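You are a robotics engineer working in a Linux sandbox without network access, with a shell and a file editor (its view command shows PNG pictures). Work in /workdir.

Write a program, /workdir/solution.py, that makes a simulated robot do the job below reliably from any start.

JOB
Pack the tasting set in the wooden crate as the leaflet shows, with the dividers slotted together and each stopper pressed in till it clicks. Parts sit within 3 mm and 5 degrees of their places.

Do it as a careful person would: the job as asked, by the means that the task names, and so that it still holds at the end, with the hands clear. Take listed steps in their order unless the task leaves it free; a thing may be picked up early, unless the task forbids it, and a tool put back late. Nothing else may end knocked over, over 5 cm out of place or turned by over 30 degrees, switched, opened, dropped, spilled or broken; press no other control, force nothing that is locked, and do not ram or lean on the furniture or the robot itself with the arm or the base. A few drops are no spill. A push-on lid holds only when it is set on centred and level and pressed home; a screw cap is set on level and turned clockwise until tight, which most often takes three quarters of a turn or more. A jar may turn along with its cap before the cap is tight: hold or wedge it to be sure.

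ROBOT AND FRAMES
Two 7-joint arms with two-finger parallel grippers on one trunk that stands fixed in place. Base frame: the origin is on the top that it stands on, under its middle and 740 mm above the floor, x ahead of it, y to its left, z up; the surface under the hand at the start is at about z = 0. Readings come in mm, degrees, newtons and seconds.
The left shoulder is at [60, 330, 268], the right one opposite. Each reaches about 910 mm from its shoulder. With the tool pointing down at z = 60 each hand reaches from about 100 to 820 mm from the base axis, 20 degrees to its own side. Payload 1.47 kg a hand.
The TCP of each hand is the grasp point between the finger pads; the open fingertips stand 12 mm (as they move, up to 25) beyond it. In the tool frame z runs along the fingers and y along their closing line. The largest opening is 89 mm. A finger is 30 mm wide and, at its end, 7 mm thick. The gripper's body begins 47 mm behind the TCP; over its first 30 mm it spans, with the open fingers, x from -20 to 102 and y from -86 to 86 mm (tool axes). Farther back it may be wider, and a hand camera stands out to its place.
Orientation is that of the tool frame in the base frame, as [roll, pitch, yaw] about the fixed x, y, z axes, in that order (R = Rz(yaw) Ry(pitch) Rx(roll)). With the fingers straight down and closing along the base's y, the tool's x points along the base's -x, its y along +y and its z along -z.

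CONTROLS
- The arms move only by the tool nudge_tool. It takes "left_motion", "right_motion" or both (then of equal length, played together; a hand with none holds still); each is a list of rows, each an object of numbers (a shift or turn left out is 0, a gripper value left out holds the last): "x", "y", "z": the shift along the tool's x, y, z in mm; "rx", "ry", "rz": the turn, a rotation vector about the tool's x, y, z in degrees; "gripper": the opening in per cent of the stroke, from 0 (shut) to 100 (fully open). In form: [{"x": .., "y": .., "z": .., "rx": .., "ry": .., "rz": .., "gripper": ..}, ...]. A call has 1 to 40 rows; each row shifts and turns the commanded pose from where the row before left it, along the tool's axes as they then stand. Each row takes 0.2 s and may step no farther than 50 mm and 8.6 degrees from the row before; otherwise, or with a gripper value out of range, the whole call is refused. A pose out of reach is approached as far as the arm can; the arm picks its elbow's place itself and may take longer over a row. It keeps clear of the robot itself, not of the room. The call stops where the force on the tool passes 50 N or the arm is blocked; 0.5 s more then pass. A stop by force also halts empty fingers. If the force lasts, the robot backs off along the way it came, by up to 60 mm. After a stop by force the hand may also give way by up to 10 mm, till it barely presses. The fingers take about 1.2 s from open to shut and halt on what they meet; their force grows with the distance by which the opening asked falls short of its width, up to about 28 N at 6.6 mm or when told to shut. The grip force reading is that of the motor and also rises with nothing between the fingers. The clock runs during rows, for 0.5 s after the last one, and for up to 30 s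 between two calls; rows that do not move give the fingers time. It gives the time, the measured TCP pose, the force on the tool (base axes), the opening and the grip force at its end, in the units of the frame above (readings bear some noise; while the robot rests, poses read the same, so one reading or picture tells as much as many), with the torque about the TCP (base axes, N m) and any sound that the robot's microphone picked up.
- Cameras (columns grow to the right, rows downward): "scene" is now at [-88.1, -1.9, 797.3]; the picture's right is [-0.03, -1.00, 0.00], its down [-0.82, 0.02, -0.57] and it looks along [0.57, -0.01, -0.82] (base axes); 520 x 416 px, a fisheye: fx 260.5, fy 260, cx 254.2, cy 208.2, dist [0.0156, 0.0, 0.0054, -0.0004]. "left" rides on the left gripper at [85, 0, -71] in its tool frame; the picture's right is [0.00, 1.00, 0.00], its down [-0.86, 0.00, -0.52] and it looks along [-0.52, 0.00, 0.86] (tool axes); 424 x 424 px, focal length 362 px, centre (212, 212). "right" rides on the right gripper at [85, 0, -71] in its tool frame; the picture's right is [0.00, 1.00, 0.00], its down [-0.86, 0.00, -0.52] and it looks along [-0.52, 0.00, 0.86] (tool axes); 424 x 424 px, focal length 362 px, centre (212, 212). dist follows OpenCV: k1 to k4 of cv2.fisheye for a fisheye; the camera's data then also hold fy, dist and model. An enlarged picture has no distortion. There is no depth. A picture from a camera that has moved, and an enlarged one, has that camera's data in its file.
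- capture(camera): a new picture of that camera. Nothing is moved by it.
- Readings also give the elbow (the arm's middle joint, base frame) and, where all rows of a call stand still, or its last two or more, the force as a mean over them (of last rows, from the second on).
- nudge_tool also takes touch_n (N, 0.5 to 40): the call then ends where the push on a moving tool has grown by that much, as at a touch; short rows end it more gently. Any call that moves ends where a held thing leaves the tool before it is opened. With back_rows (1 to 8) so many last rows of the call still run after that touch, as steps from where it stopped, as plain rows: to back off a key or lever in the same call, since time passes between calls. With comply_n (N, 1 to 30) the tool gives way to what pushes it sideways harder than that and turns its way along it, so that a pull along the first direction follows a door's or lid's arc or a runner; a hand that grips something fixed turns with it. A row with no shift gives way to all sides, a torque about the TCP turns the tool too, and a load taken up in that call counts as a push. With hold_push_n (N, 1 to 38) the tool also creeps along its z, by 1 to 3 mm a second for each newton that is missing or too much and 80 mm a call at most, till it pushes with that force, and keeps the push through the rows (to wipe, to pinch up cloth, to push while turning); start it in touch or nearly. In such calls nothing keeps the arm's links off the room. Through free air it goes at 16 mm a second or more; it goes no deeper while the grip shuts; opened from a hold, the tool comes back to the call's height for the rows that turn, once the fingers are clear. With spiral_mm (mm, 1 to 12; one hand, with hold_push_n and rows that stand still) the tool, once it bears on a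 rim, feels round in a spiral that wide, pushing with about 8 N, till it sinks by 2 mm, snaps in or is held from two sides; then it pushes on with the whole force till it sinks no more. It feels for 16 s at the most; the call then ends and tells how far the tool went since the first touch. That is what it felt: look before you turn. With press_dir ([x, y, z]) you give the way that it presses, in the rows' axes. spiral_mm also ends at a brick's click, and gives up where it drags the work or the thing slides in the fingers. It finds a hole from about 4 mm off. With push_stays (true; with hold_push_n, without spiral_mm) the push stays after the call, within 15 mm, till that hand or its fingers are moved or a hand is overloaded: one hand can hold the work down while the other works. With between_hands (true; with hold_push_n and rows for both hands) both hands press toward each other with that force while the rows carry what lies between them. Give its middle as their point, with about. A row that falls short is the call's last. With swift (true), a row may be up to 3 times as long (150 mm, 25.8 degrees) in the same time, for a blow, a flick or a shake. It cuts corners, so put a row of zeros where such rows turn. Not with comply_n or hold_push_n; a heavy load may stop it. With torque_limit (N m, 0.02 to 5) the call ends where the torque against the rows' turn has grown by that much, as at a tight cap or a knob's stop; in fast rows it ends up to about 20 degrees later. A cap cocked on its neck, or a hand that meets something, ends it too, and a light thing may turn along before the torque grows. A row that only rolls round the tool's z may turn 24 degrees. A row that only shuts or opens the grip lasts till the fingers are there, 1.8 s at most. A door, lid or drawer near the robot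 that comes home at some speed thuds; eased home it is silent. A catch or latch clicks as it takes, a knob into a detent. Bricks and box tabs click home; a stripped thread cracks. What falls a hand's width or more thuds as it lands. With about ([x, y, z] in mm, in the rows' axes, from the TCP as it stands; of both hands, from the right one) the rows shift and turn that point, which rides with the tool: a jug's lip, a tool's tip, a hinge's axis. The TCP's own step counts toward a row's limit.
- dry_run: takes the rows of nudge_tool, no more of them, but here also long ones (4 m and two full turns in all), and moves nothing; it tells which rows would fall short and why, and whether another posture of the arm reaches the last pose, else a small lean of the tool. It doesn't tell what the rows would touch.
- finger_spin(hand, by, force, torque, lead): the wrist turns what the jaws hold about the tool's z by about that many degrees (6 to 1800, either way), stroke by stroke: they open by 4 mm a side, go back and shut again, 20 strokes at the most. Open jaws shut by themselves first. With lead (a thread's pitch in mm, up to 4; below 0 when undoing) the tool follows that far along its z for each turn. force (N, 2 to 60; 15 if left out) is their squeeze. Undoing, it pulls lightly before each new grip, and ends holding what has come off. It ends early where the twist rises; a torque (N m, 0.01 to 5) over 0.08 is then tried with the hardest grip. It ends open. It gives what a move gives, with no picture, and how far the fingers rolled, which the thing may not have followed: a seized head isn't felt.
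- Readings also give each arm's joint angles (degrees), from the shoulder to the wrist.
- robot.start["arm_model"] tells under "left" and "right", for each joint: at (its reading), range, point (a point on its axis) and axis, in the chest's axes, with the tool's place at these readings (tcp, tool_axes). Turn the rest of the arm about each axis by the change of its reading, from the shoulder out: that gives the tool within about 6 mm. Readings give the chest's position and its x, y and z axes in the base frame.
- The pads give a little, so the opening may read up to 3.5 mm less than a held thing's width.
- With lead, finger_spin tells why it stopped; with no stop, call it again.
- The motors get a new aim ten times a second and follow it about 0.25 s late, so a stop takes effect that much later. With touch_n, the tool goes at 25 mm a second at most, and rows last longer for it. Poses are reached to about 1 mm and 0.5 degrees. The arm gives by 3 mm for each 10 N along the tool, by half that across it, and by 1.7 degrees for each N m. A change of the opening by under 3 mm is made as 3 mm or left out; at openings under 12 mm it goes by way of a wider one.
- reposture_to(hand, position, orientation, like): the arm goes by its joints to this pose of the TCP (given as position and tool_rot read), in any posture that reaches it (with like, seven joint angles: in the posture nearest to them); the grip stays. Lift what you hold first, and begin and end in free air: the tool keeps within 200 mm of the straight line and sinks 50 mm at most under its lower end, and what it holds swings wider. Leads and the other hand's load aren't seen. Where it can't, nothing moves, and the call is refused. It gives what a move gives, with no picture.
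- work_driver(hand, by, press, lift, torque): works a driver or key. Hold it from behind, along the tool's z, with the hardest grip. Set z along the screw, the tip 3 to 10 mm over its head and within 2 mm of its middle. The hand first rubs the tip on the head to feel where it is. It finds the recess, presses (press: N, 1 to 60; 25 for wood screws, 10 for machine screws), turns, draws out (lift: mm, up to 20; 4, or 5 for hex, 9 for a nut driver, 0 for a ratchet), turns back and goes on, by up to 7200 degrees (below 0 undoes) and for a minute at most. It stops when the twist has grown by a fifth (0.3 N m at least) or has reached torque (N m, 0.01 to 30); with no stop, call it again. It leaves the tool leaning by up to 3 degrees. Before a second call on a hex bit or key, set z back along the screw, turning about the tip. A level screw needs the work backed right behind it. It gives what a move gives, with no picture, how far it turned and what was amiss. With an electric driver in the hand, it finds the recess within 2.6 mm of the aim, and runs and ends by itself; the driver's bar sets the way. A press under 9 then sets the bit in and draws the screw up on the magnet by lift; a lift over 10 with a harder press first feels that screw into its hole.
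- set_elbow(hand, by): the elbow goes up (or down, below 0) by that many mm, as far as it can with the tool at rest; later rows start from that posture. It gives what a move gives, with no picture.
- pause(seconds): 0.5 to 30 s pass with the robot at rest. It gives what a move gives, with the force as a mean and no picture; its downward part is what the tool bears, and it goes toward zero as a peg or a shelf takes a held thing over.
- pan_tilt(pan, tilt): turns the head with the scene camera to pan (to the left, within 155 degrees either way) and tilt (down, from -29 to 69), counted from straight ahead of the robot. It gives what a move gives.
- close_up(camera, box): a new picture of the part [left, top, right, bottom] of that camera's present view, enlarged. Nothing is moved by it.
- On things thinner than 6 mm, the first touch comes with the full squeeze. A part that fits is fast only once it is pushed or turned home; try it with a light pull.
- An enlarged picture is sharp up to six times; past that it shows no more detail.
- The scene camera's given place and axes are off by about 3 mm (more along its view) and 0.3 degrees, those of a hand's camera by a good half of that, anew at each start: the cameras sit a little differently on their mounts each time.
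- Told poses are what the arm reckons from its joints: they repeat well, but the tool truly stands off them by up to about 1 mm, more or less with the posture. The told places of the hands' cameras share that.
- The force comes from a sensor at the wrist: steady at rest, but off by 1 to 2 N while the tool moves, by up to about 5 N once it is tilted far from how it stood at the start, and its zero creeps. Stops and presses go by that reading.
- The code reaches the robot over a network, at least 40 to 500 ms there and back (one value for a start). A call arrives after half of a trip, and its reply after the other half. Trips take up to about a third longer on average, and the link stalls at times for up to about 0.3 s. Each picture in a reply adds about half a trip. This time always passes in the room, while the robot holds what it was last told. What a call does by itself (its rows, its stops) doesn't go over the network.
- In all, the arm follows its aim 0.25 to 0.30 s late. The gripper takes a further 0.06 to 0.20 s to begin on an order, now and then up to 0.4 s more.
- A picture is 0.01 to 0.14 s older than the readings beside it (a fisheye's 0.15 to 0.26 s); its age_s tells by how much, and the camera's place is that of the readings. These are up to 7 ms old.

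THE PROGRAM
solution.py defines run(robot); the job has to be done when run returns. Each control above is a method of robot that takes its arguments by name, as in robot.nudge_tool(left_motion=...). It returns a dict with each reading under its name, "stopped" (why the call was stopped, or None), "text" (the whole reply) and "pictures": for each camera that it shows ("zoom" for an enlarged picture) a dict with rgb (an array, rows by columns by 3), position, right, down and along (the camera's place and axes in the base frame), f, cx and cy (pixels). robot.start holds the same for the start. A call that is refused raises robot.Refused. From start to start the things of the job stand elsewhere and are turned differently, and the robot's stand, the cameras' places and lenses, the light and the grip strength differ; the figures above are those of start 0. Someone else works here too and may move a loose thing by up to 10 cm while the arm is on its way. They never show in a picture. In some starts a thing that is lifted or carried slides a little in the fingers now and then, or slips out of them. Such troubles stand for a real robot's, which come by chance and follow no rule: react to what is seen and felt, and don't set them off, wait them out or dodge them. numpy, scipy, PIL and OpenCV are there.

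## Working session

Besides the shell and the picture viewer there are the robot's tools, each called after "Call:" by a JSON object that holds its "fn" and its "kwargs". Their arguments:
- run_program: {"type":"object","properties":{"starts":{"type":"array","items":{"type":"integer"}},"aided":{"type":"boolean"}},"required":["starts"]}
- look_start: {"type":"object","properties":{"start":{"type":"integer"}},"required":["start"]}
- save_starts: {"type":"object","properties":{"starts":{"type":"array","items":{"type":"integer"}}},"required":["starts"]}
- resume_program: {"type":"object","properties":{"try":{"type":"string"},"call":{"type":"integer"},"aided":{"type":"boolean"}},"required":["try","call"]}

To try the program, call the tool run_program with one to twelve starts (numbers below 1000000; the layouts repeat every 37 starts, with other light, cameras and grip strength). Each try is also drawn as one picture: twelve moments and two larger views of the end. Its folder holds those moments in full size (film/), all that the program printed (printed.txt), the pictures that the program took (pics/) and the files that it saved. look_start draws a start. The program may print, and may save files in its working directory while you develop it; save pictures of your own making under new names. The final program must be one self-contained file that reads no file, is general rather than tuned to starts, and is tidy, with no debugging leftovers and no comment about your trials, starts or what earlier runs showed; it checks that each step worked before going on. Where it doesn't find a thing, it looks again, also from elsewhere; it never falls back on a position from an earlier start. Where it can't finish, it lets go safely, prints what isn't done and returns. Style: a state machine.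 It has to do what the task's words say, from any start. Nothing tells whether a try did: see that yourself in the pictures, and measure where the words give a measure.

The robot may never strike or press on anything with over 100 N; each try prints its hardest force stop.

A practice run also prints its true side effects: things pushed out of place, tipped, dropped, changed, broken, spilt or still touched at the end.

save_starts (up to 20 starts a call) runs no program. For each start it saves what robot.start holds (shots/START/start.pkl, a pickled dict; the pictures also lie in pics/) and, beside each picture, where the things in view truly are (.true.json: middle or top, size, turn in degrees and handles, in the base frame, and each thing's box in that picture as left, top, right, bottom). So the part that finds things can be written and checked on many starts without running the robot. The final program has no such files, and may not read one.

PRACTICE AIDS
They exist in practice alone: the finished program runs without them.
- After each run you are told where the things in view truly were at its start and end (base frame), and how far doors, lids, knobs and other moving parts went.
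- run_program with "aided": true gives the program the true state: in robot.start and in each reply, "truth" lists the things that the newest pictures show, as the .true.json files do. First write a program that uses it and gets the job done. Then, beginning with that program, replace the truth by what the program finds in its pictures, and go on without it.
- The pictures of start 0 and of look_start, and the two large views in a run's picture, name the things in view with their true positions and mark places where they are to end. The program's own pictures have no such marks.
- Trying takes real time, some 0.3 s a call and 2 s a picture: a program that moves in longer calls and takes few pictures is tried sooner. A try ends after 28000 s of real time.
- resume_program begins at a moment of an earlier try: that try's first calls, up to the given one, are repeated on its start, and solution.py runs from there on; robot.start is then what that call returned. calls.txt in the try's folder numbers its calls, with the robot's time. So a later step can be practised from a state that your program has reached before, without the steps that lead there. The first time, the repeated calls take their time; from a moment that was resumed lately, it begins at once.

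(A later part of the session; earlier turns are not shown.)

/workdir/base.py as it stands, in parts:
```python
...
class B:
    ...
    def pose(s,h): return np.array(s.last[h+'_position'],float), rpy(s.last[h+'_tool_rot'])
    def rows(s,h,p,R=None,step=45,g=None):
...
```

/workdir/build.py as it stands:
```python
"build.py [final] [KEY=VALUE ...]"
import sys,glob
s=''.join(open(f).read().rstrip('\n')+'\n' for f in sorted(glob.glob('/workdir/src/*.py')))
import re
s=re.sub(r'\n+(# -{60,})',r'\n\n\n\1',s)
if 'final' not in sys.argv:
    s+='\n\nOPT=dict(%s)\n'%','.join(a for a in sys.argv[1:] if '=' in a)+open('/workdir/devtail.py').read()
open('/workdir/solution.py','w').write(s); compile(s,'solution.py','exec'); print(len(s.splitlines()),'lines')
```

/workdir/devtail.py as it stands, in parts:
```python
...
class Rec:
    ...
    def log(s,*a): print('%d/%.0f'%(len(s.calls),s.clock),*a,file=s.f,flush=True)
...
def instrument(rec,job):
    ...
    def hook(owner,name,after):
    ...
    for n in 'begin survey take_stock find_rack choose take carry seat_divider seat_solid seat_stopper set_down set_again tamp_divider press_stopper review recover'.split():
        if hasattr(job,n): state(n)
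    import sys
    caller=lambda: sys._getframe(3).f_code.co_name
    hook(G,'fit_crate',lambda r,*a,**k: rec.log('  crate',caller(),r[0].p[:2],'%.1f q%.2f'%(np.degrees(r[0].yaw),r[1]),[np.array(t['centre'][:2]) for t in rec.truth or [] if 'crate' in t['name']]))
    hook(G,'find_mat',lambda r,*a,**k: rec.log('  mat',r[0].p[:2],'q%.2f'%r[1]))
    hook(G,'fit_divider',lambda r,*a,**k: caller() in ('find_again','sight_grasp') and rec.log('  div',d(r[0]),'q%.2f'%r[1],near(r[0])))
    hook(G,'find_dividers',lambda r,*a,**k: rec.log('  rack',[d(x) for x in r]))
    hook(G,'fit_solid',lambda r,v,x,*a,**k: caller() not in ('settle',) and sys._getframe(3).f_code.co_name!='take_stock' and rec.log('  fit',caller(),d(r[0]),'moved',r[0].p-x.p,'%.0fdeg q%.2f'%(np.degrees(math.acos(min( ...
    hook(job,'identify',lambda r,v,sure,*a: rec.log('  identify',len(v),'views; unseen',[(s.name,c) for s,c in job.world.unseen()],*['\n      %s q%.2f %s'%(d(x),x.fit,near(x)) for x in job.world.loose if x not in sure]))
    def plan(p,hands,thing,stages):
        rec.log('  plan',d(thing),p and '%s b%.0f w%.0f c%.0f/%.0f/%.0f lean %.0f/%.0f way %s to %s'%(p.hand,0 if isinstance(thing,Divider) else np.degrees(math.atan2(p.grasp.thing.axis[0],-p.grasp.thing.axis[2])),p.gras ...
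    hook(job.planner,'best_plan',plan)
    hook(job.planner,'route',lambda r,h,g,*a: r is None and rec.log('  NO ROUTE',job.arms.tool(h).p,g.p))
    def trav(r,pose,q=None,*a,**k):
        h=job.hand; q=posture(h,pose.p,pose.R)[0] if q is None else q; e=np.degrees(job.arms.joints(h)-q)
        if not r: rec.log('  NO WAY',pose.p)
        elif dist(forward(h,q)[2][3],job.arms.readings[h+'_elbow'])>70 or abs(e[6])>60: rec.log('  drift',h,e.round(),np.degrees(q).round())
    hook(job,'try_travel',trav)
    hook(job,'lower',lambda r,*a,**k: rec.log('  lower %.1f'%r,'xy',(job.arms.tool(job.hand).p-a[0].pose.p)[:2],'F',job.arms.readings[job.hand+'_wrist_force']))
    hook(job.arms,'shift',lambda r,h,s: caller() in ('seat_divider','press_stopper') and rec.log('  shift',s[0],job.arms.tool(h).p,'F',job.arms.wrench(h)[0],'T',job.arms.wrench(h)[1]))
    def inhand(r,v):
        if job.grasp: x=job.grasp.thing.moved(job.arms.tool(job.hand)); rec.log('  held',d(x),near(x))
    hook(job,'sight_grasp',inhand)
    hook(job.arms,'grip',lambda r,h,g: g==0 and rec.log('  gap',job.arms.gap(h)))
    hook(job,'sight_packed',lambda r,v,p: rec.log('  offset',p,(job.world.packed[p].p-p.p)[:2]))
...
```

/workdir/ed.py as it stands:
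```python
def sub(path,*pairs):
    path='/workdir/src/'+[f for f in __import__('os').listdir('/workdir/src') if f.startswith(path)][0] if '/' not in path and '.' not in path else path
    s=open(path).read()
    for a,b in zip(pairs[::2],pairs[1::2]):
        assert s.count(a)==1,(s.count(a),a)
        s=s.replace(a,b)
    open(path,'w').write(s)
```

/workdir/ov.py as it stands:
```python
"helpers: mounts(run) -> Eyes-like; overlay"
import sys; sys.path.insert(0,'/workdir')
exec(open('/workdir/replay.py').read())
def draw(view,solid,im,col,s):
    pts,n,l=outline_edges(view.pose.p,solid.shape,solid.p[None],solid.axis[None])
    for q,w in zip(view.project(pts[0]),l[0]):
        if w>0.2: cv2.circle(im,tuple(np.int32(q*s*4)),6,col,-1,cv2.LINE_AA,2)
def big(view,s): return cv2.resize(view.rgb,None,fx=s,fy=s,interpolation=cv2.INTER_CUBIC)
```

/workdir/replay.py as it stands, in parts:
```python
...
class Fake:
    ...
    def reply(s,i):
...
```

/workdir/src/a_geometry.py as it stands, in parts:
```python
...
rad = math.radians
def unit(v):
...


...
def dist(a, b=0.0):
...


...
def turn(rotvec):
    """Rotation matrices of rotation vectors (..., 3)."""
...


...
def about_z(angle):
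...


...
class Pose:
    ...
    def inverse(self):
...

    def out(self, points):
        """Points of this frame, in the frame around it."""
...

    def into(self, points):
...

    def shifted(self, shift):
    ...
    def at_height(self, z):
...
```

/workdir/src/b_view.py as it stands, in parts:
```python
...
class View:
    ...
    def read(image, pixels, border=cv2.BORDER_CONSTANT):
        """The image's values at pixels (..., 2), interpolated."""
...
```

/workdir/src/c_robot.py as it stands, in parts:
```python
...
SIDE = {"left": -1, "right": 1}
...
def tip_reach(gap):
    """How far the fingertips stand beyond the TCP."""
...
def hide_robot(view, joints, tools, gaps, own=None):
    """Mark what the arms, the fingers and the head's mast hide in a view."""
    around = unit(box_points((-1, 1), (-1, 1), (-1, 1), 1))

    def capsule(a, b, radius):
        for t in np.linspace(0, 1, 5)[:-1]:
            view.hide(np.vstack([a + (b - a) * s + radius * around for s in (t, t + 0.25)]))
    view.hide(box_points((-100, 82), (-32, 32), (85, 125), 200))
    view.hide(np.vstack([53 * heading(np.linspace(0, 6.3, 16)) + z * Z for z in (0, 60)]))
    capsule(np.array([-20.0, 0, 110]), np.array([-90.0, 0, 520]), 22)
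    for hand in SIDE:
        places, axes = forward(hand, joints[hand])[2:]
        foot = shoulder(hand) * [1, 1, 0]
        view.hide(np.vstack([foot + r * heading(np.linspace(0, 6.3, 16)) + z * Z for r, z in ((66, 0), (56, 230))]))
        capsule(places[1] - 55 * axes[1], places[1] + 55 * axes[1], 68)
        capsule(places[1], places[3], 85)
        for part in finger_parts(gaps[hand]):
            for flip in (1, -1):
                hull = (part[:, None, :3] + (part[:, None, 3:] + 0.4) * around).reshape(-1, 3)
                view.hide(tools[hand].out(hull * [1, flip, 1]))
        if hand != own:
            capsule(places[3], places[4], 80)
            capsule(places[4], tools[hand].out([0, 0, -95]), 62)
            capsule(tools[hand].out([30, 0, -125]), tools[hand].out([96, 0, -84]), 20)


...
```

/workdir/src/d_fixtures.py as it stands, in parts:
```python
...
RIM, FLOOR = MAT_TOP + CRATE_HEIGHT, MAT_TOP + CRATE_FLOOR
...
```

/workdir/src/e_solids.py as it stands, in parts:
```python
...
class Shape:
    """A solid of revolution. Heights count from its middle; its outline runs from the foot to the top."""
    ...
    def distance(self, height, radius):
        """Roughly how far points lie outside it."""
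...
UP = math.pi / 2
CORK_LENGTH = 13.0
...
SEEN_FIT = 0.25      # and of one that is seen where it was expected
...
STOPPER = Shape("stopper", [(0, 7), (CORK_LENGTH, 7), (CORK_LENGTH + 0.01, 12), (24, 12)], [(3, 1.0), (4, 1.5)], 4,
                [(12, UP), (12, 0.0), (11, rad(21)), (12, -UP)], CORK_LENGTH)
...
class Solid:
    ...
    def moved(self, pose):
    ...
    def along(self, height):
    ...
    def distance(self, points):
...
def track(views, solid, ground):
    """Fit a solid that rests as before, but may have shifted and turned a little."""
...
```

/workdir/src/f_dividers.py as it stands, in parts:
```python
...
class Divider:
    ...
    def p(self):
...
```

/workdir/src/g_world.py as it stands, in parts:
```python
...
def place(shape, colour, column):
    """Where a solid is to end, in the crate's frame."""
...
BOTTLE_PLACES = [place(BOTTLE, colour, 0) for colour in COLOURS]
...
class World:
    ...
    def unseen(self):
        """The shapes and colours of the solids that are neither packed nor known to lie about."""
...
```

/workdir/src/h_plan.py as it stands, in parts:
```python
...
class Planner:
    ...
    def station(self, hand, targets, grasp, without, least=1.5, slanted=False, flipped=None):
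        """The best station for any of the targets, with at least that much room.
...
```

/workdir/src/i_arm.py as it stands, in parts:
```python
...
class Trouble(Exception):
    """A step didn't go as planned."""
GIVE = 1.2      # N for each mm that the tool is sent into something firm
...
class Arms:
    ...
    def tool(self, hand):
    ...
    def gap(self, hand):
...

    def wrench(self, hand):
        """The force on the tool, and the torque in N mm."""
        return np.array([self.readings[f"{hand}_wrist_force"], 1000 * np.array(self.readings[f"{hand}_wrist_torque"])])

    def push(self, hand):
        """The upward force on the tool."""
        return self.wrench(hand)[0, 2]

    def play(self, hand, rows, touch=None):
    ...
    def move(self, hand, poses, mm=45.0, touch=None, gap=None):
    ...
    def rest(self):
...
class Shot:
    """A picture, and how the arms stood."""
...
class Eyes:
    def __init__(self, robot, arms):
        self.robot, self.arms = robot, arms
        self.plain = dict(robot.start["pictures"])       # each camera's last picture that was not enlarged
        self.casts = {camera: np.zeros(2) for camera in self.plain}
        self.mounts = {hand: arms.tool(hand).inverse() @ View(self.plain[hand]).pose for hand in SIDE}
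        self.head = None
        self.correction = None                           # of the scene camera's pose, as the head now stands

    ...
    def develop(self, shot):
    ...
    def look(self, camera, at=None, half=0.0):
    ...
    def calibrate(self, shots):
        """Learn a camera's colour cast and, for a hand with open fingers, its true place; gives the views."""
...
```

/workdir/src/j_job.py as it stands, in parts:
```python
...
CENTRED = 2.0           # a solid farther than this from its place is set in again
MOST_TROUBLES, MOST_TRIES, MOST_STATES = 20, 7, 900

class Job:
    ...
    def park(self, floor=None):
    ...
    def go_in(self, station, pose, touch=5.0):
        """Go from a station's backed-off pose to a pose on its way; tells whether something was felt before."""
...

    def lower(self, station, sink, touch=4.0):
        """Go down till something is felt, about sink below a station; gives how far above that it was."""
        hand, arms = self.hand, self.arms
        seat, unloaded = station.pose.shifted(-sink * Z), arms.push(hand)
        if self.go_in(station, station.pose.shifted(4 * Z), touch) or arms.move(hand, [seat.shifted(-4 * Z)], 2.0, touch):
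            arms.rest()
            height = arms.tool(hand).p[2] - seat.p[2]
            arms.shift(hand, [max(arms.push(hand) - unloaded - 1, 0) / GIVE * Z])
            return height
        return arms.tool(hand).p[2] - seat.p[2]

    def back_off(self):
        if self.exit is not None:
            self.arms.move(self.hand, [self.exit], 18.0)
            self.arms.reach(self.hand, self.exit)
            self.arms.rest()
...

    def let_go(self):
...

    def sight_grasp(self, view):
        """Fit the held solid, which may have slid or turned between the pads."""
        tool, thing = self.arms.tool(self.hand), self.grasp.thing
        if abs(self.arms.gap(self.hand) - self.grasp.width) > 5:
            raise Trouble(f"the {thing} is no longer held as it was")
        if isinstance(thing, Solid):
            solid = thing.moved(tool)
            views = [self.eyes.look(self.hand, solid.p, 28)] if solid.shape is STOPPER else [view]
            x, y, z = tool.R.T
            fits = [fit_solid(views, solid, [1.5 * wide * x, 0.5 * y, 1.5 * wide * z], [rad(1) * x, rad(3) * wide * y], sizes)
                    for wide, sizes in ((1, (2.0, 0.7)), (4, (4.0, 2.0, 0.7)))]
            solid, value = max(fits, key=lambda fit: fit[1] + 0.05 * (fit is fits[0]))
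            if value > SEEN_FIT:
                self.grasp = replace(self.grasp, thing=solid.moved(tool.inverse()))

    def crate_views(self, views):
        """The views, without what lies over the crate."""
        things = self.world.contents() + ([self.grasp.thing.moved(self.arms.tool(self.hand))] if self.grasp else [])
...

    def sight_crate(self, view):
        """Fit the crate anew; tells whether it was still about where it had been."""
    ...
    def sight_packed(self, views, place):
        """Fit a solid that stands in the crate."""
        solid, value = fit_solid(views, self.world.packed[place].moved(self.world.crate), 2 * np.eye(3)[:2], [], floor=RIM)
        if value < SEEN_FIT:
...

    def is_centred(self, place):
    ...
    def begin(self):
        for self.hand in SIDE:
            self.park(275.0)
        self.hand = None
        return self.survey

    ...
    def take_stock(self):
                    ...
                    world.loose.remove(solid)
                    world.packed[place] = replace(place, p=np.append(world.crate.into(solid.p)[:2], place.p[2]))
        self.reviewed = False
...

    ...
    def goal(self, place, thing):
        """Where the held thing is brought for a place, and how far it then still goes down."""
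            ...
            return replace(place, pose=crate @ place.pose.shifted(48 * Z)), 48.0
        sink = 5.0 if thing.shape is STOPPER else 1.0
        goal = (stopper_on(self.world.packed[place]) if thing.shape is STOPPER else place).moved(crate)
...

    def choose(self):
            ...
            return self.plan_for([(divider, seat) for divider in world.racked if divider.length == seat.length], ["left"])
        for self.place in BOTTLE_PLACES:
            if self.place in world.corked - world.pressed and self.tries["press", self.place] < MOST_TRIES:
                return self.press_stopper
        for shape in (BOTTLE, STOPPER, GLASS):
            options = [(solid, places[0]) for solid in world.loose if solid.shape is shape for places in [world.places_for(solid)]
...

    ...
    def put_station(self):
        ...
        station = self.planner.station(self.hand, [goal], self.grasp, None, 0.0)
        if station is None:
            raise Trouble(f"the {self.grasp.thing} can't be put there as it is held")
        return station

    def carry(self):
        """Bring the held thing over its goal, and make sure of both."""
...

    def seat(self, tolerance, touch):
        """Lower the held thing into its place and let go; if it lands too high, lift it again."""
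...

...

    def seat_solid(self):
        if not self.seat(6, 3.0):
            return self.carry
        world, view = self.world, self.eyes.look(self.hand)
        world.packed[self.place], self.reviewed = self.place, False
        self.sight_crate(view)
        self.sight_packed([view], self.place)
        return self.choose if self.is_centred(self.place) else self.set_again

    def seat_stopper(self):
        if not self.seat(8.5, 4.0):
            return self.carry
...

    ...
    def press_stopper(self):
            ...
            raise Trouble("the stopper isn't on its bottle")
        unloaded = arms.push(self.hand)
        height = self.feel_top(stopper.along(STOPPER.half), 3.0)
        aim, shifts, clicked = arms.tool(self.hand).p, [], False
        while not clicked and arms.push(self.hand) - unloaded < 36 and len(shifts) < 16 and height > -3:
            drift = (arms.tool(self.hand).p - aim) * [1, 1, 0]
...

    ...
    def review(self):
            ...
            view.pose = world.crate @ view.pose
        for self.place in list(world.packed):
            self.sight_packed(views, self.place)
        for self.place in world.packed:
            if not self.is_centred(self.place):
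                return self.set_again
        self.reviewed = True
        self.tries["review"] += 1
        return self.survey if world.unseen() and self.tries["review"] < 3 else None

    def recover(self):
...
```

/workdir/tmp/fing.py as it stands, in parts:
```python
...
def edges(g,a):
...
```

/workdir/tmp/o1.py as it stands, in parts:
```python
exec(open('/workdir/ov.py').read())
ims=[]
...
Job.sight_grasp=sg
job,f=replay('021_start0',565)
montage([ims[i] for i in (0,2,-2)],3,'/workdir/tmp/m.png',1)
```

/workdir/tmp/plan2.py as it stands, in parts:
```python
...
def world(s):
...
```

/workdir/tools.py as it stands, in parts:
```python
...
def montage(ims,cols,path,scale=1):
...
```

View /workdir/tmp/m.png

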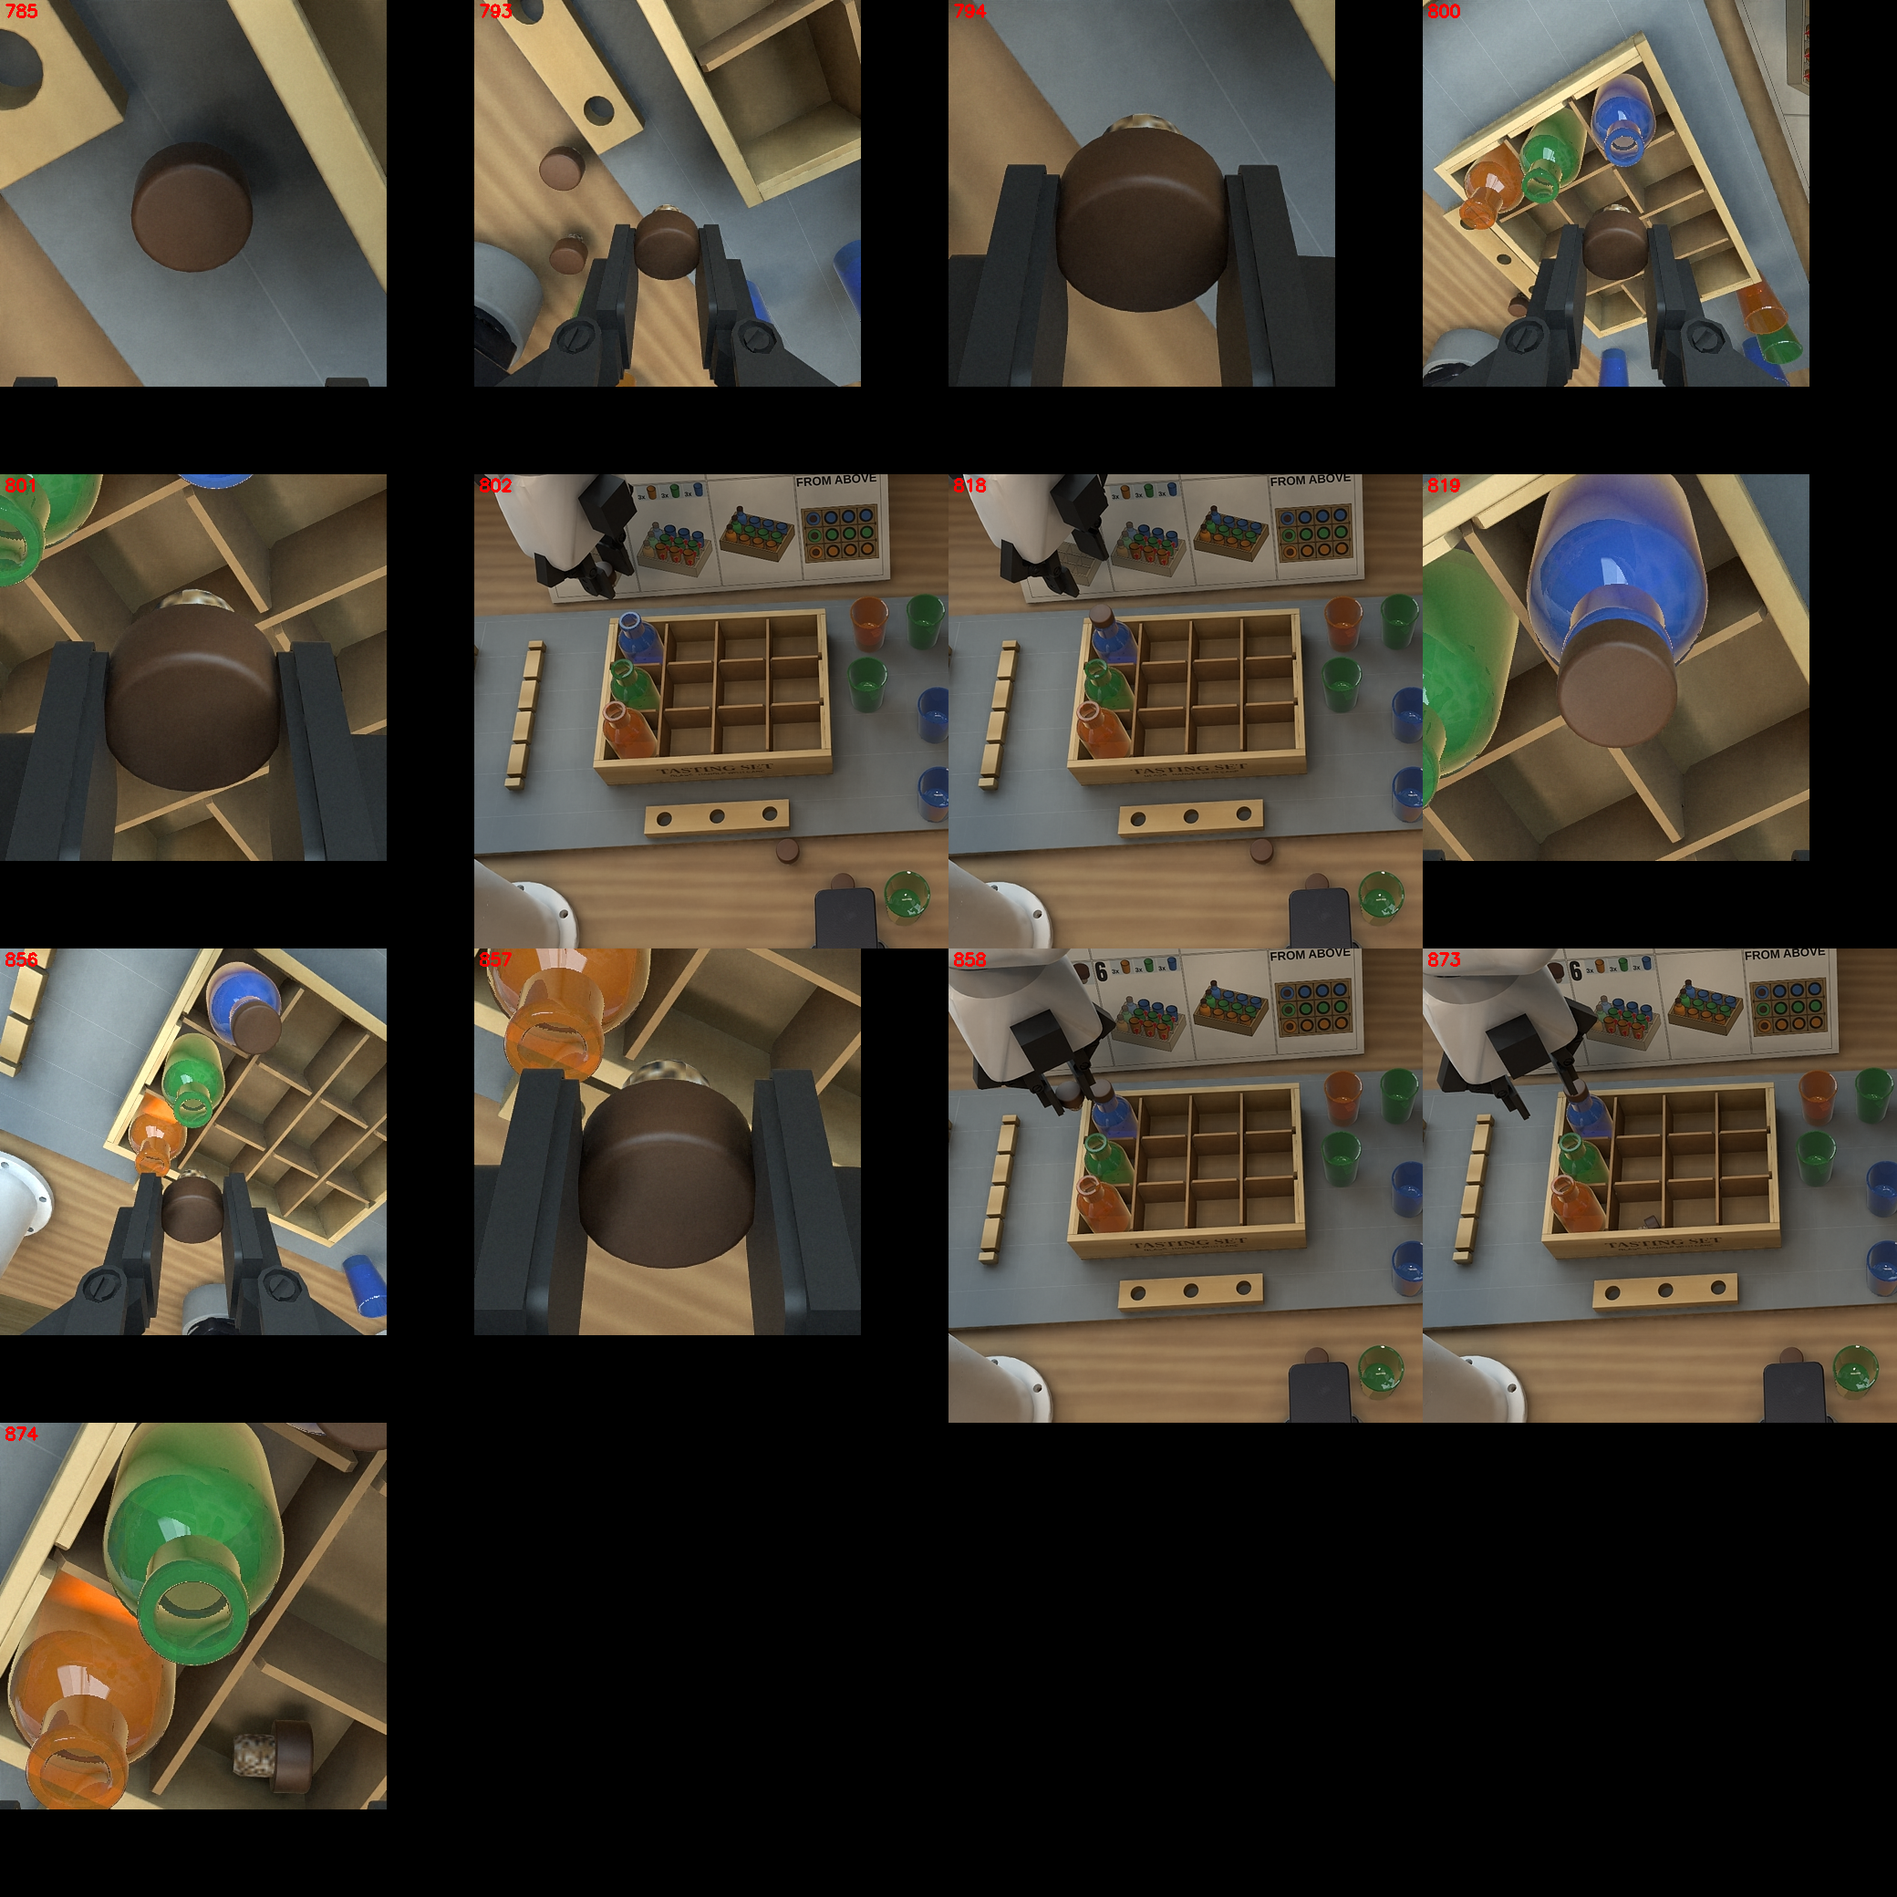

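```bash
cd /workdir && python3 - <<'E'
from ed import sub
sub('e','''STOPPER = Shape("stopper", [(0, 7), (CORK_LENGTH, 7), (CORK_LENGTH + 0.01, 12), (24, 12)], [(3, 1.0), (4, 1.5)], 4,
                [(12, UP), (12, 0.0), (11, rad(21)), (12, -UP)], CORK_LENGTH)''','''STOPPER = Shape("stopper", [(0, 7), (CORK_LENGTH, 7), (CORK_LENGTH + 0.01, 12), (22.8, 12), (24, 10.8)],
                [(3, 1.0), (4, 1.5), (5, 1.5)], 4, [(12, UP), (12, 0.0), (11, rad(21)), (12, -UP)], CORK_LENGTH)''',
'''def fit_solid(views, solid, shift, swing, sizes=(2.0, 0.7), floor=-10.0):
    """Fit a solid to its edges. It may shift by about each row of shift and swing by about each row of swing."""''',
'''def fit_solid(views, solid, shift, swing, sizes=(2.0, 0.7), floor=-10.0, pivot=None):
    """Fit a solid to its edges. It may shift by about each row of shift and swing by about each row of swing."""''',
'''    def poses(rows):
        return solid.p + rows[:, :len(shift)] @ shift, turn(rows[:, len(shift):] @ swing) @ solid.axis
''','''    pivot = solid.p if pivot is None else pivot

    def poses(rows):
        R = turn(rows[:, len(shift):] @ swing)
        return pivot + R @ (solid.p - pivot) + rows[:, :len(shift)] @ shift, R @ solid.axis
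''','''np.reshape(swing, (-1, 3))

    pivot''','''np.reshape(swing, (-1, 3))
    pivot''')
E
cat > tmp/o2.py <<'E'
exec(open('/workdir/ov.py').read())
f=Fake('021_start0')
arms=Arms(f); eyes=Eyes(f,arms)
def at(i):
    for j in range(i,0,-1):
        r=f.calls[j][2]
        if isinstance(r,dict) and 'right_position' in r: arms.readings=r; return
def shot(i,cam='right'):
    at(i); p=list(f.reply(i)['pictures'].values())[0]
    return Shot(cam,p,*({h:rd(h) for h in SIDE} for rd in (arms.joints,arms.tool,arms.gap)))
idx=[i for i in range(14,50) if f.calls[i][0]=='capture' and f.calls[i][1]['camera']=='right'][:6]
eyes.calibrate([shot(i) for i in idx])
ims=[]
for pre,g,looks,guess in ((785,789,(794,801),[194.5,33.8,21]),(842,845,(849,857),[136.7,56.6,12])):
    v=eyes.develop(shot(pre)); s,q=track([v],Solid(STOPPER,'brown',np.array(guess,float),Z),lambda p:np.zeros(1))
    at(g); T=arms.tool('right'); h=s.moved(T.inverse()); print('pre',s.p,q,h.p); h.p[1]=0
    for i in looks:
        v=eyes.develop(shot(i)); T=arms.tool('right'); x,y,z=T.R.T; s=h.moved(T)
        for name,sh,sw in (('3dof',[1.5*x,.5*y,1.5*z],[rad(3)*y]),('3dofwide',[4*x,.5*y,4*z],[rad(10)*y]),('down',[4*z],[rad(3)*y])):
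            r,q=fit_solid([v],s,sh,sw); print(i,name,(r.p-s.p)@T.R,np.degrees((r.axis-s.axis)@x).round(1),round(q,2))
        im=big(v,1); draw(v,s,im,(255,0,0),1); ims.append(im)
montage(ims,4,'/workdir/tmp/m.png',1)
E
python3 tmp/o2.py
```

```text
pre [194.3  33.4  21. ] 0.624230533017507 [ 7.5  0.2 26.4]
794 3dof [-0.1  0.1  0.4] 0.3 0.67
794 3dofwide [-0.8  0.1  0.9] 3.7 0.66
794 down [-0.  -0.   0.5] 1.6 0.66
801 3dof [-0.2  0.1  0.3] -0.1 0.53
801 3dofwide [-0.3  0.1  0.3] -0.3 0.53
801 down [-0.   0.   0.3] -2.1 0.52
pre [136.3  56.3  12. ] 0.6453296575570859 [-0.8 -0.4 27.1]
849 3dof [-1.2  0.   1. ] 2.3 0.51
849 3dofwide [-1.4  0.   1.2] 4.5 0.51
849 down [-0.   0.   0.4] 0.6 0.49
857 3dof [-0.8 -0.   0.8] 0.7 0.63
857 3dofwide [-1.7  0.   1.2] 6.2 0.65
857 down [0.  0.  0.1] -1.2 0.64
```

View /workdir/tmp/m.png

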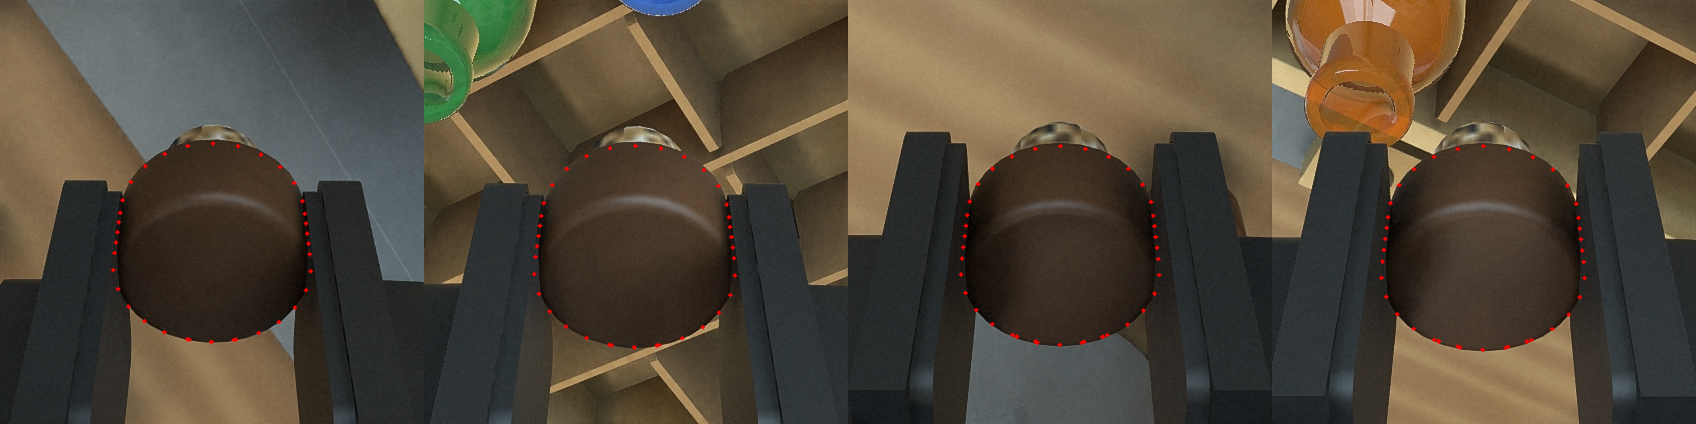

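```bash
cd /workdir && python3 - <<'E'
from ed import sub
s=open('/workdir/src/j_job.py').read()
a=s.index('    def sight_grasp('); b=s.index('    def crate_views(')
s=s[:a]+'''    def sight_grasp(self, view):
        """See whether the held solid has slid down between the pads or turned there; one view hardly tells its distance."""
        tool, thing = self.arms.tool(self.hand), self.grasp.thing
        if abs(self.arms.gap(self.hand) - self.grasp.width) > 5:
            raise Trouble(f"the {thing} is no longer held as it was")
        if isinstance(thing, Solid):
            solid, (x, y, z) = thing.moved(tool), tool.R.T
            views = [self.eyes.look(self.hand, solid.p, 28)] if solid.shape is STOPPER else [view]
            pads = tool.out((tip_reach(self.grasp.width) - 8) * Z)
            best, top = solid, fit_solid(views, solid, 0.4 * tool.R.T, rad(1) * y)[1]
            for shift, swing, lead in (([5 * unit(y[2] * y - Z), 0.4 * x], rad(2) * y, 0.04), ([2 * x, 2 * z], rad(10) * y, 0.1)):
                seen, value = fit_solid(views, solid, shift, swing, (4.0, 2.0, 0.7), pivot=pads)
                if value > max(top + lead, SEEN_FIT) and dist(seen.along(-seen.shape.half), solid.along(-solid.shape.half)) > 2:
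                    best, top = seen, value
            self.grasp = replace(self.grasp, thing=best.moved(tool.inverse()))

'''+s[b:]
a=s.index('    def seat(self'); b=s.index('    def seat_solid(')
s=s[:a]+'''    def seat(self, tolerance, touch, eases=0):
        """Lower the held thing into its place and let go. Where it catches, press a little and give way to the side."""
        hand, arms, put = self.hand, self.arms, self.plan.put
        sink, unloaded = self.goal(self.place, self.grasp.thing)[1], arms.force(hand)
        height = self.lower(put, sink, touch)
        for _ in range(eases):
            if height > tolerance:
                arms.shift(hand, [-4 * Z])
                arms.shift(hand, [((arms.force(hand) - unloaded) / [2.5, 2.5, GIVE]).clip([-2, -2, 0], [2, 2, 4])])
                height = self.sink_to(put.pose.p[2] - sink, touch)
        if height < tolerance:
            self.let_go()
            return True
        self.back_off()
        self.tries["seat", self.place] += 1
        if self.tries["seat", self.place] % len(SEARCH) == 0:
            raise Trouble(f"the {self.grasp.thing} doesn't go in")
        return False

    def seat_divider(self):
        return self.tamp_divider if self.seat(12, 5.0, 4) else self.carry

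'''+s[b:]
a=s.index('    def lower(self'); b=s.index('    def back_off(')
s=s[:a]+'''    def sink_to(self, z, touch):
        """Go straight down till something is felt, and ease off; gives how far above the height z that was."""
        hand, arms = self.hand, self.arms
        unloaded = arms.force(hand)[2]
        if arms.move(hand, [arms.tool(hand).at_height(z - 7)], 2.0, touch):
            arms.rest()
        height, push = arms.tool(hand).p[2] - z, arms.force(hand)[2] - unloaded
        if push > 2:
            arms.shift(hand, [(push - 1) / GIVE * Z])
        return height

    def lower(self, station, sink, touch=4.0):
        """Go down till something is felt, about sink below a station; gives how far above that it was."""
        z = station.pose.p[2] - sink
        if self.go_in(station, station.pose.shifted(7 * Z), touch):
            return self.arms.tool(self.hand).p[2] - z
        return self.sink_to(z, touch)

'''+s[b:]
open('/workdir/src/j_job.py','w').write(s)
sub('j','''self.seat(6, 3.0)''','''self.seat(12, 3.0)''','''self.seat(8.5, 4.0)''','''self.seat(6, 3.0)''',
'''sink = 5.0 if thing.shape is STOPPER else 1.0''','''sink = 10.0 if thing.shape is STOPPER else 1.0''',
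'''        if station is None:
            raise Trouble(f"the {self.grasp.thing} can't be put there as it is held")
        return station
''','''        if station is None:
            raise Trouble(f"the {self.grasp.thing} can't be put there as it is held")
        aside = about_z(station.pose.yaw) @ SEARCH[self.tries["seat", self.place] % len(SEARCH)]
        return replace(station, pose=station.pose.shifted(aside))
''',
'''MOST_TROUBLES, MOST''','''SEARCH = 1.6 * np.array([0 * X, 0 * X, X, -X, Y, -Y])    # how the aim is varied when a thing doesn't go in
MOST_TROUBLES, MOST''',
'''        unloaded = arms.push(self.hand)
''','''        unloaded = arms.force(self.hand)[2]
''','''arms.push(self.hand) - unloaded < 36''','''arms.force(self.hand)[2] - unloaded < 36''',
'''2 * np.eye(3)[:2], [], floor=RIM)''','''3 * np.eye(3)[:2], [], (3.0, 1.5, 0.7), RIM)''',
'''        world.packed[self.place], self.reviewed = self.place, False
        self.sight_crate(view)
        self.sight_packed([view], self.place)
        return self.choose if self.is_centred(self.place) else self.set_again
''','''        world.packed[self.place], self.reviewed = self.place, False
        self.tries["seat", self.place] = 0
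        self.sight_crate(view)
        self.sight_packed([view], self.place)
        return self.choose
''',
'''        for self.place in BOTTLE_PLACES:
            if self.place in world.corked - world.pressed and self.tries["press", self.place] < MOST_TRIES:
                return self.press_stopper
''','''        for place in world.packed:
            if place in world.corked - world.pressed and self.tries["press", place] < MOST_TRIES:
                self.place = place
                return self.press_stopper
            if not self.is_centred(place):
                self.place = place
                return self.set_again
''',
'''        for self.place in list(world.packed):
            self.sight_packed(views, self.place)
        for self.place in world.packed:
            if not self.is_centred(self.place):
                return self.set_again
        self.reviewed = True
        self.tries["review"] += 1
        return self.survey if world.unseen() and self.tries["review"] < 3 else None
''','''        for place in list(world.packed):
            self.sight_packed(views, place)
        self.reviewed = True
        self.tries["review"] += 1
        return self.survey if world.unseen() and self.tries["review"] < 3 else self.choose
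''',
'''world.packed[place] = replace(place, p=np.append(world.crate.into(solid.p)[:2], place.p[2]))''','''world.packed[place] = replace(place, p=np.append(world.crate.into(solid.p)[:2], place.p[2]))''',
'''        for self.hand in SIDE:
            self.park(275.0)
''','''        for hand in SIDE:
            self.hand = hand
            self.park(275.0)
''')
sub('i','''    def wrench(self, hand):
        """The force on the tool, and the torque in N mm."""
        return np.array([self.readings[f"{hand}_wrist_force"], 1000 * np.array(self.readings[f"{hand}_wrist_torque"])])

    def push(self, hand):
        """The upward force on the tool."""
        return self.wrench(hand)[0, 2]
''','''    def force(self, hand):
        return np.array(self.readings[f"{hand}_wrist_force"], float)
''')
sub('/workdir/devtail.py','''caller() in ('seat_divider','press_stopper') and rec.log('  shift',s[0],job.arms.tool(h).p,'F',job.arms.wrench(h)[0],'T',job.arms.wrench(h)[1]))''','''s and caller() in ('seat','press_stopper') and rec.log('  shift',s[0],job.arms.tool(h).p,'F',job.arms.force(h)))
    hook(job,'sink_to',lambda r,*a: caller()=='seat' and rec.log('  sink %.1f'%r))''',
'''caller() not in ('settle',) and''','''caller() not in ('settle',) and (caller()!='sight_grasp' or dist(r[0].p,x.p)>2) and''')
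E
grep -n "push(" src/*.py; python3 build.py most=4
```

```text
2244 lines
```

Call:
{"fn": "run_program", "kwargs": {"starts": [0,1,2], "aided": true}}

```text
start 0: the program ran to its end; ended at 1395 s after 913 calls; force stops 0; side effects: none; picture: runs/022_start0/film.png
truly, at the start (base frame, mm): wooden crate middle [315.0, 130.0, 35.0], turned -90.0 degrees; long divider middle [355.0, 398.0, 32.0], turned -90.0 degrees; long divider middle [395.0, 398.0, 32.0], turned -90.0 degrees; short divider middle [235.0, 390.0, 32.0], turned -90.0 degrees; short divider middle [275.0, 390.0, 32.0], turned -90.0 degrees; short divider middle [315.0, 390.0, 32.0], turned -90.0 degrees; blue bottle middle [309.0, -264.0, 57.0], turned 121.0 degrees; blue shot glass middle [180.0, -100.0, 39.0], turned -58.0 degrees; blue shot glass middle [272.0, -108.0, 39.0], turned -18.0 degrees; blue shot glass middle [363.0, -172.0, 39.0], turned -92.0 degrees; green bottle middle [383.0, -264.0, 57.0], turned -152.0 degrees; green shot glass middle [77.0, -59.0, 30.0], turned 83.0 degrees; green shot glass middle [314.0, -35.0, 39.0], turned 107.0 degrees; green shot glass middle [394.0, -106.0, 39.0], turned 90.0 degrees; orange bottle middle [232.0, -249.0, 57.0], turned -92.0 degrees; orange shot glass middle [394.0, -42.0, 39.0], turned 90.0 degrees
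truly, at the end (base frame, mm): wooden crate middle [316.0, 130.0, 35.0], turned -90.0 degrees; long divider middle [345.0, 130.0, 38.0], turned -90.0 degrees; long divider middle [288.0, 131.0, 38.0], turned -90.0 degrees; short divider middle [317.0, 187.0, 38.0], turned 179.0 degrees; short divider middle [317.0, 73.0, 38.0], turned 179.0 degrees; short divider middle [317.0, 130.0, 38.0], turned 180.0 degrees; blue bottle middle [378.0, 221.0, 63.0], turned 125.0 degrees; blue shot glass middle [180.0, -100.0, 39.0], turned -58.0 degrees; blue shot glass middle [272.0, -108.0, 39.0], turned -18.0 degrees; blue shot glass middle [363.0, -172.0, 39.0], turned -92.0 degrees; green bottle middle [315.0, 219.0, 63.0], turned -161.0 degrees; green shot glass middle [77.0, -59.0, 30.0], turned 83.0 degrees; green shot glass middle [314.0, -35.0, 39.0], turned 107.0 degrees; green shot glass middle [394.0, -106.0, 39.0], turned 90.0 degrees; orange bottle middle [261.0, 218.0, 63.0], turned -83.0 degrees; orange shot glass middle [394.0, -42.0, 39.0], turned 90.0 degrees
Trouble in state take: stopped in row 5 (right hand): the held thing left the tool; the commanded pose is now the measured one
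Trouble in state take: the blue bottle is no longer there
Trouble in state take: the fingers didn't get hold of the blue bottle
Trouble in state take: the blue bottle is no longer there
Trouble in state take: the blue bottle is no longer there
Not done: blue bottle not packed, orange glass not packed, orange glass not packed, orange glass not packed, green glass not packed, green glass not packed, green glass not packed, blue glass not packed, blue glass not packed, blue glass not packed, orange bottle not centred, green bottle not centred, stopper of the orange bottle not clicked in, stopper of the green bottle not clicked in
calls 913 clock 1394.9 cpu 62

start 1: the program ran to its end; ended at 1052 s after 542 calls; force stops 0; side effects: none; picture: runs/022_start1/film.png
truly, at the start (base frame, mm): wooden crate middle [365.0, 30.0, 35.0], turned -90.0 degrees; long divider middle [405.0, 298.0, 32.0], turned -90.0 degrees; long divider middle [445.0, 298.0, 32.0], turned -90.0 degrees; short divider middle [285.0, 290.0, 32.0], turned -90.0 degrees; short divider middle [325.0, 290.0, 32.0], turned -90.0 degrees; short divider middle [365.0, 290.0, 32.0], turned -90.0 degrees; blue bottle middle [383.0, -352.0, 57.0], turned 43.0 degrees; blue shot glass middle [149.0, -160.0, 30.0], turned -1.0 degrees; blue shot glass middle [559.0, -239.0, 20.0], turned -92.0 degrees; blue shot glass middle [444.0, -270.0, 39.0], turned 90.0 degrees; green bottle middle [472.0, -354.0, 57.0], turned -92.0 degrees; green shot glass middle [207.0, -241.0, 39.0], turned -169.0 degrees; green shot glass middle [357.0, -142.0, 39.0], turned 90.0 degrees; green shot glass middle [444.0, -206.0, 39.0], turned 90.0 degrees; orange bottle middle [274.0, -311.0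, 57.0], turned -42.0 degrees; orange shot glass middle [444.0, -142.0, 39.0], turned 90.0 degrees
truly, at the end (base frame, mm): wooden crate middle [365.0, 30.0, 35.0], turned -90.0 degrees; long divider middle [394.0, 29.0, 38.0], turned -90.0 degrees; long divider middle [337.0, 30.0, 38.0], turned -90.0 degrees; short divider middle [283.0, 290.0, 32.0], turned -90.0 degrees; short divider middle [306.0, 289.0, 30.0], turned -90.0 degrees; short divider middle [366.0, 30.0, 38.0], turned 180.0 degrees; blue bottle middle [383.0, -352.0, 57.0], turned 43.0 degrees; blue shot glass middle [149.0, -160.0, 30.0], turned -1.0 degrees; blue shot glass middle [559.0, -239.0, 20.0], turned -92.0 degrees; blue shot glass middle [444.0, -270.0, 39.0], turned 90.0 degrees; green bottle middle [472.0, -354.0, 57.0], turned -92.0 degrees; green shot glass middle [207.0, -241.0, 39.0], turned -169.0 degrees; green shot glass middle [357.0, -142.0, 39.0], turned 90.0 degrees; green shot glass middle [444.0, -206.0, 39.0], turned 90.0 degrees; orange bottle middle [274.0, -311.0, 57.0], turned -42.0 degrees; orange shot glass middle [444.0, -142.0, 39.0], turned 90.0 degrees
Trouble in state carry: stopped in row 6 (left hand): the held thing left the tool; the commanded pose is now the measured one
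Trouble in state tamp_divider: the short divider isn't in its seat
Trouble in state tamp_divider: the short divider isn't in its seat
Trouble in state tamp_divider: the short divider isn't in its seat
Trouble in state tamp_divider: the short divider isn't in its seat
Not done: short divider not seated, short divider not seated, orange bottle not packed, green bottle not packed, blue bottle not packed, orange glass not packed, orange glass not packed, orange glass not packed, green glass not packed, green glass not packed, green glass not packed, blue glass not packed, blue glass not packed, blue glass not packed, stopper of the orange bottle not clicked in, stopper of the green bottle not clicked in, stopper of the blue bottle not clicked in
calls 542 clock 1051.8 cpu 49

start 2: the program ran to its end; ended at 833 s after 487 calls; force stops 0; side effects: none; picture: runs/022_start2/film.png
truly, at the start (base frame, mm): wooden crate middle [315.0, 30.0, 35.0], turned -90.0 degrees; long divider middle [355.0, 298.0, 32.0], turned -90.0 degrees; long divider middle [395.0, 298.0, 32.0], turned -90.0 degrees; short divider middle [235.0, 290.0, 32.0], turned -90.0 degrees; short divider middle [275.0, 290.0, 32.0], turned -90.0 degrees; short divider middle [315.0, 290.0, 32.0], turned -90.0 degrees; blue bottle middle [291.0, -308.0, 57.0], turned -136.0 degrees; blue shot glass middle [220.0, -142.0, 39.0], turned 90.0 degrees; blue shot glass middle [504.0, -336.0, 20.0], turned -116.0 degrees; blue shot glass middle [394.0, -270.0, 39.0], turned 90.0 degrees; green bottle middle [394.0, -334.0, 57.0], turned 90.0 degrees; green shot glass middle [163.0, -207.0, 39.0], turned 4.0 degrees; green shot glass middle [283.0, -136.0, 39.0], turned 23.0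 degrees; green shot glass middle [394.0, -206.0, 39.0], turned 90.0 degrees; orange bottle middle [189.0, -345.0, 57.0], turned -116.0 degrees; orange shot glass middle [394.0, -142.0, 39.0], turned 90.0 degrees
truly, at the end (base frame, mm): wooden crate middle [315.0, 30.0, 35.0], turned -90.0 degrees; long divider middle [343.0, 29.0, 38.0], turned -90.0 degrees; long divider middle [287.0, 29.0, 38.0], turned -90.0 degrees; short divider middle [235.0, 290.0, 32.0], turned -90.0 degrees; short divider middle [275.0, 290.0, 32.0], turned -90.0 degrees; short divider middle [315.0, 30.0, 38.0], turned -179.0 degrees; blue bottle middle [291.0, -308.0, 57.0], turned -136.0 degrees; blue shot glass middle [220.0, -142.0, 39.0], turned 90.0 degrees; blue shot glass middle [504.0, -336.0, 20.0], turned -116.0 degrees; blue shot glass middle [394.0, -270.0, 39.0], turned 90.0 degrees; green bottle middle [394.0, -334.0, 57.0], turned 90.0 degrees; green shot glass middle [163.0, -207.0, 39.0], turned 4.0 degrees; green shot glass middle [283.0, -136.0, 39.0], turned 23.0 degrees; green shot glass middle [394.0, -206.0, 39.0], turned 90.0 degrees; orange bottle middle [189.0, -345.0, 57.0], turned -116.0 degrees; orange shot glass middle [394.0, -142.0, 39.0], turned 90.0 degrees
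Trouble in state choose: nothing of this step can be reached
Trouble in state choose: nothing of this step can be reached
Trouble in state choose: nothing of this step can be reached
Trouble in state choose: nothing of this step can be reached
Trouble in state choose: nothing of this step can be reached
Not done: short divider not seated, short divider not seated, orange bottle not packed, green bottle not packed, blue bottle not packed, orange glass not packed, orange glass not packed, orange glass not packed, green glass not packed, green glass not packed, green glass not packed, blue glass not packed, blue glass not packed, blue glass not packed, stopper of the orange bottle not clicked in, stopper of the green bottle not clicked in, stopper of the blue bottle not clicked in
calls 487 clock 832.9 cpu 51
```

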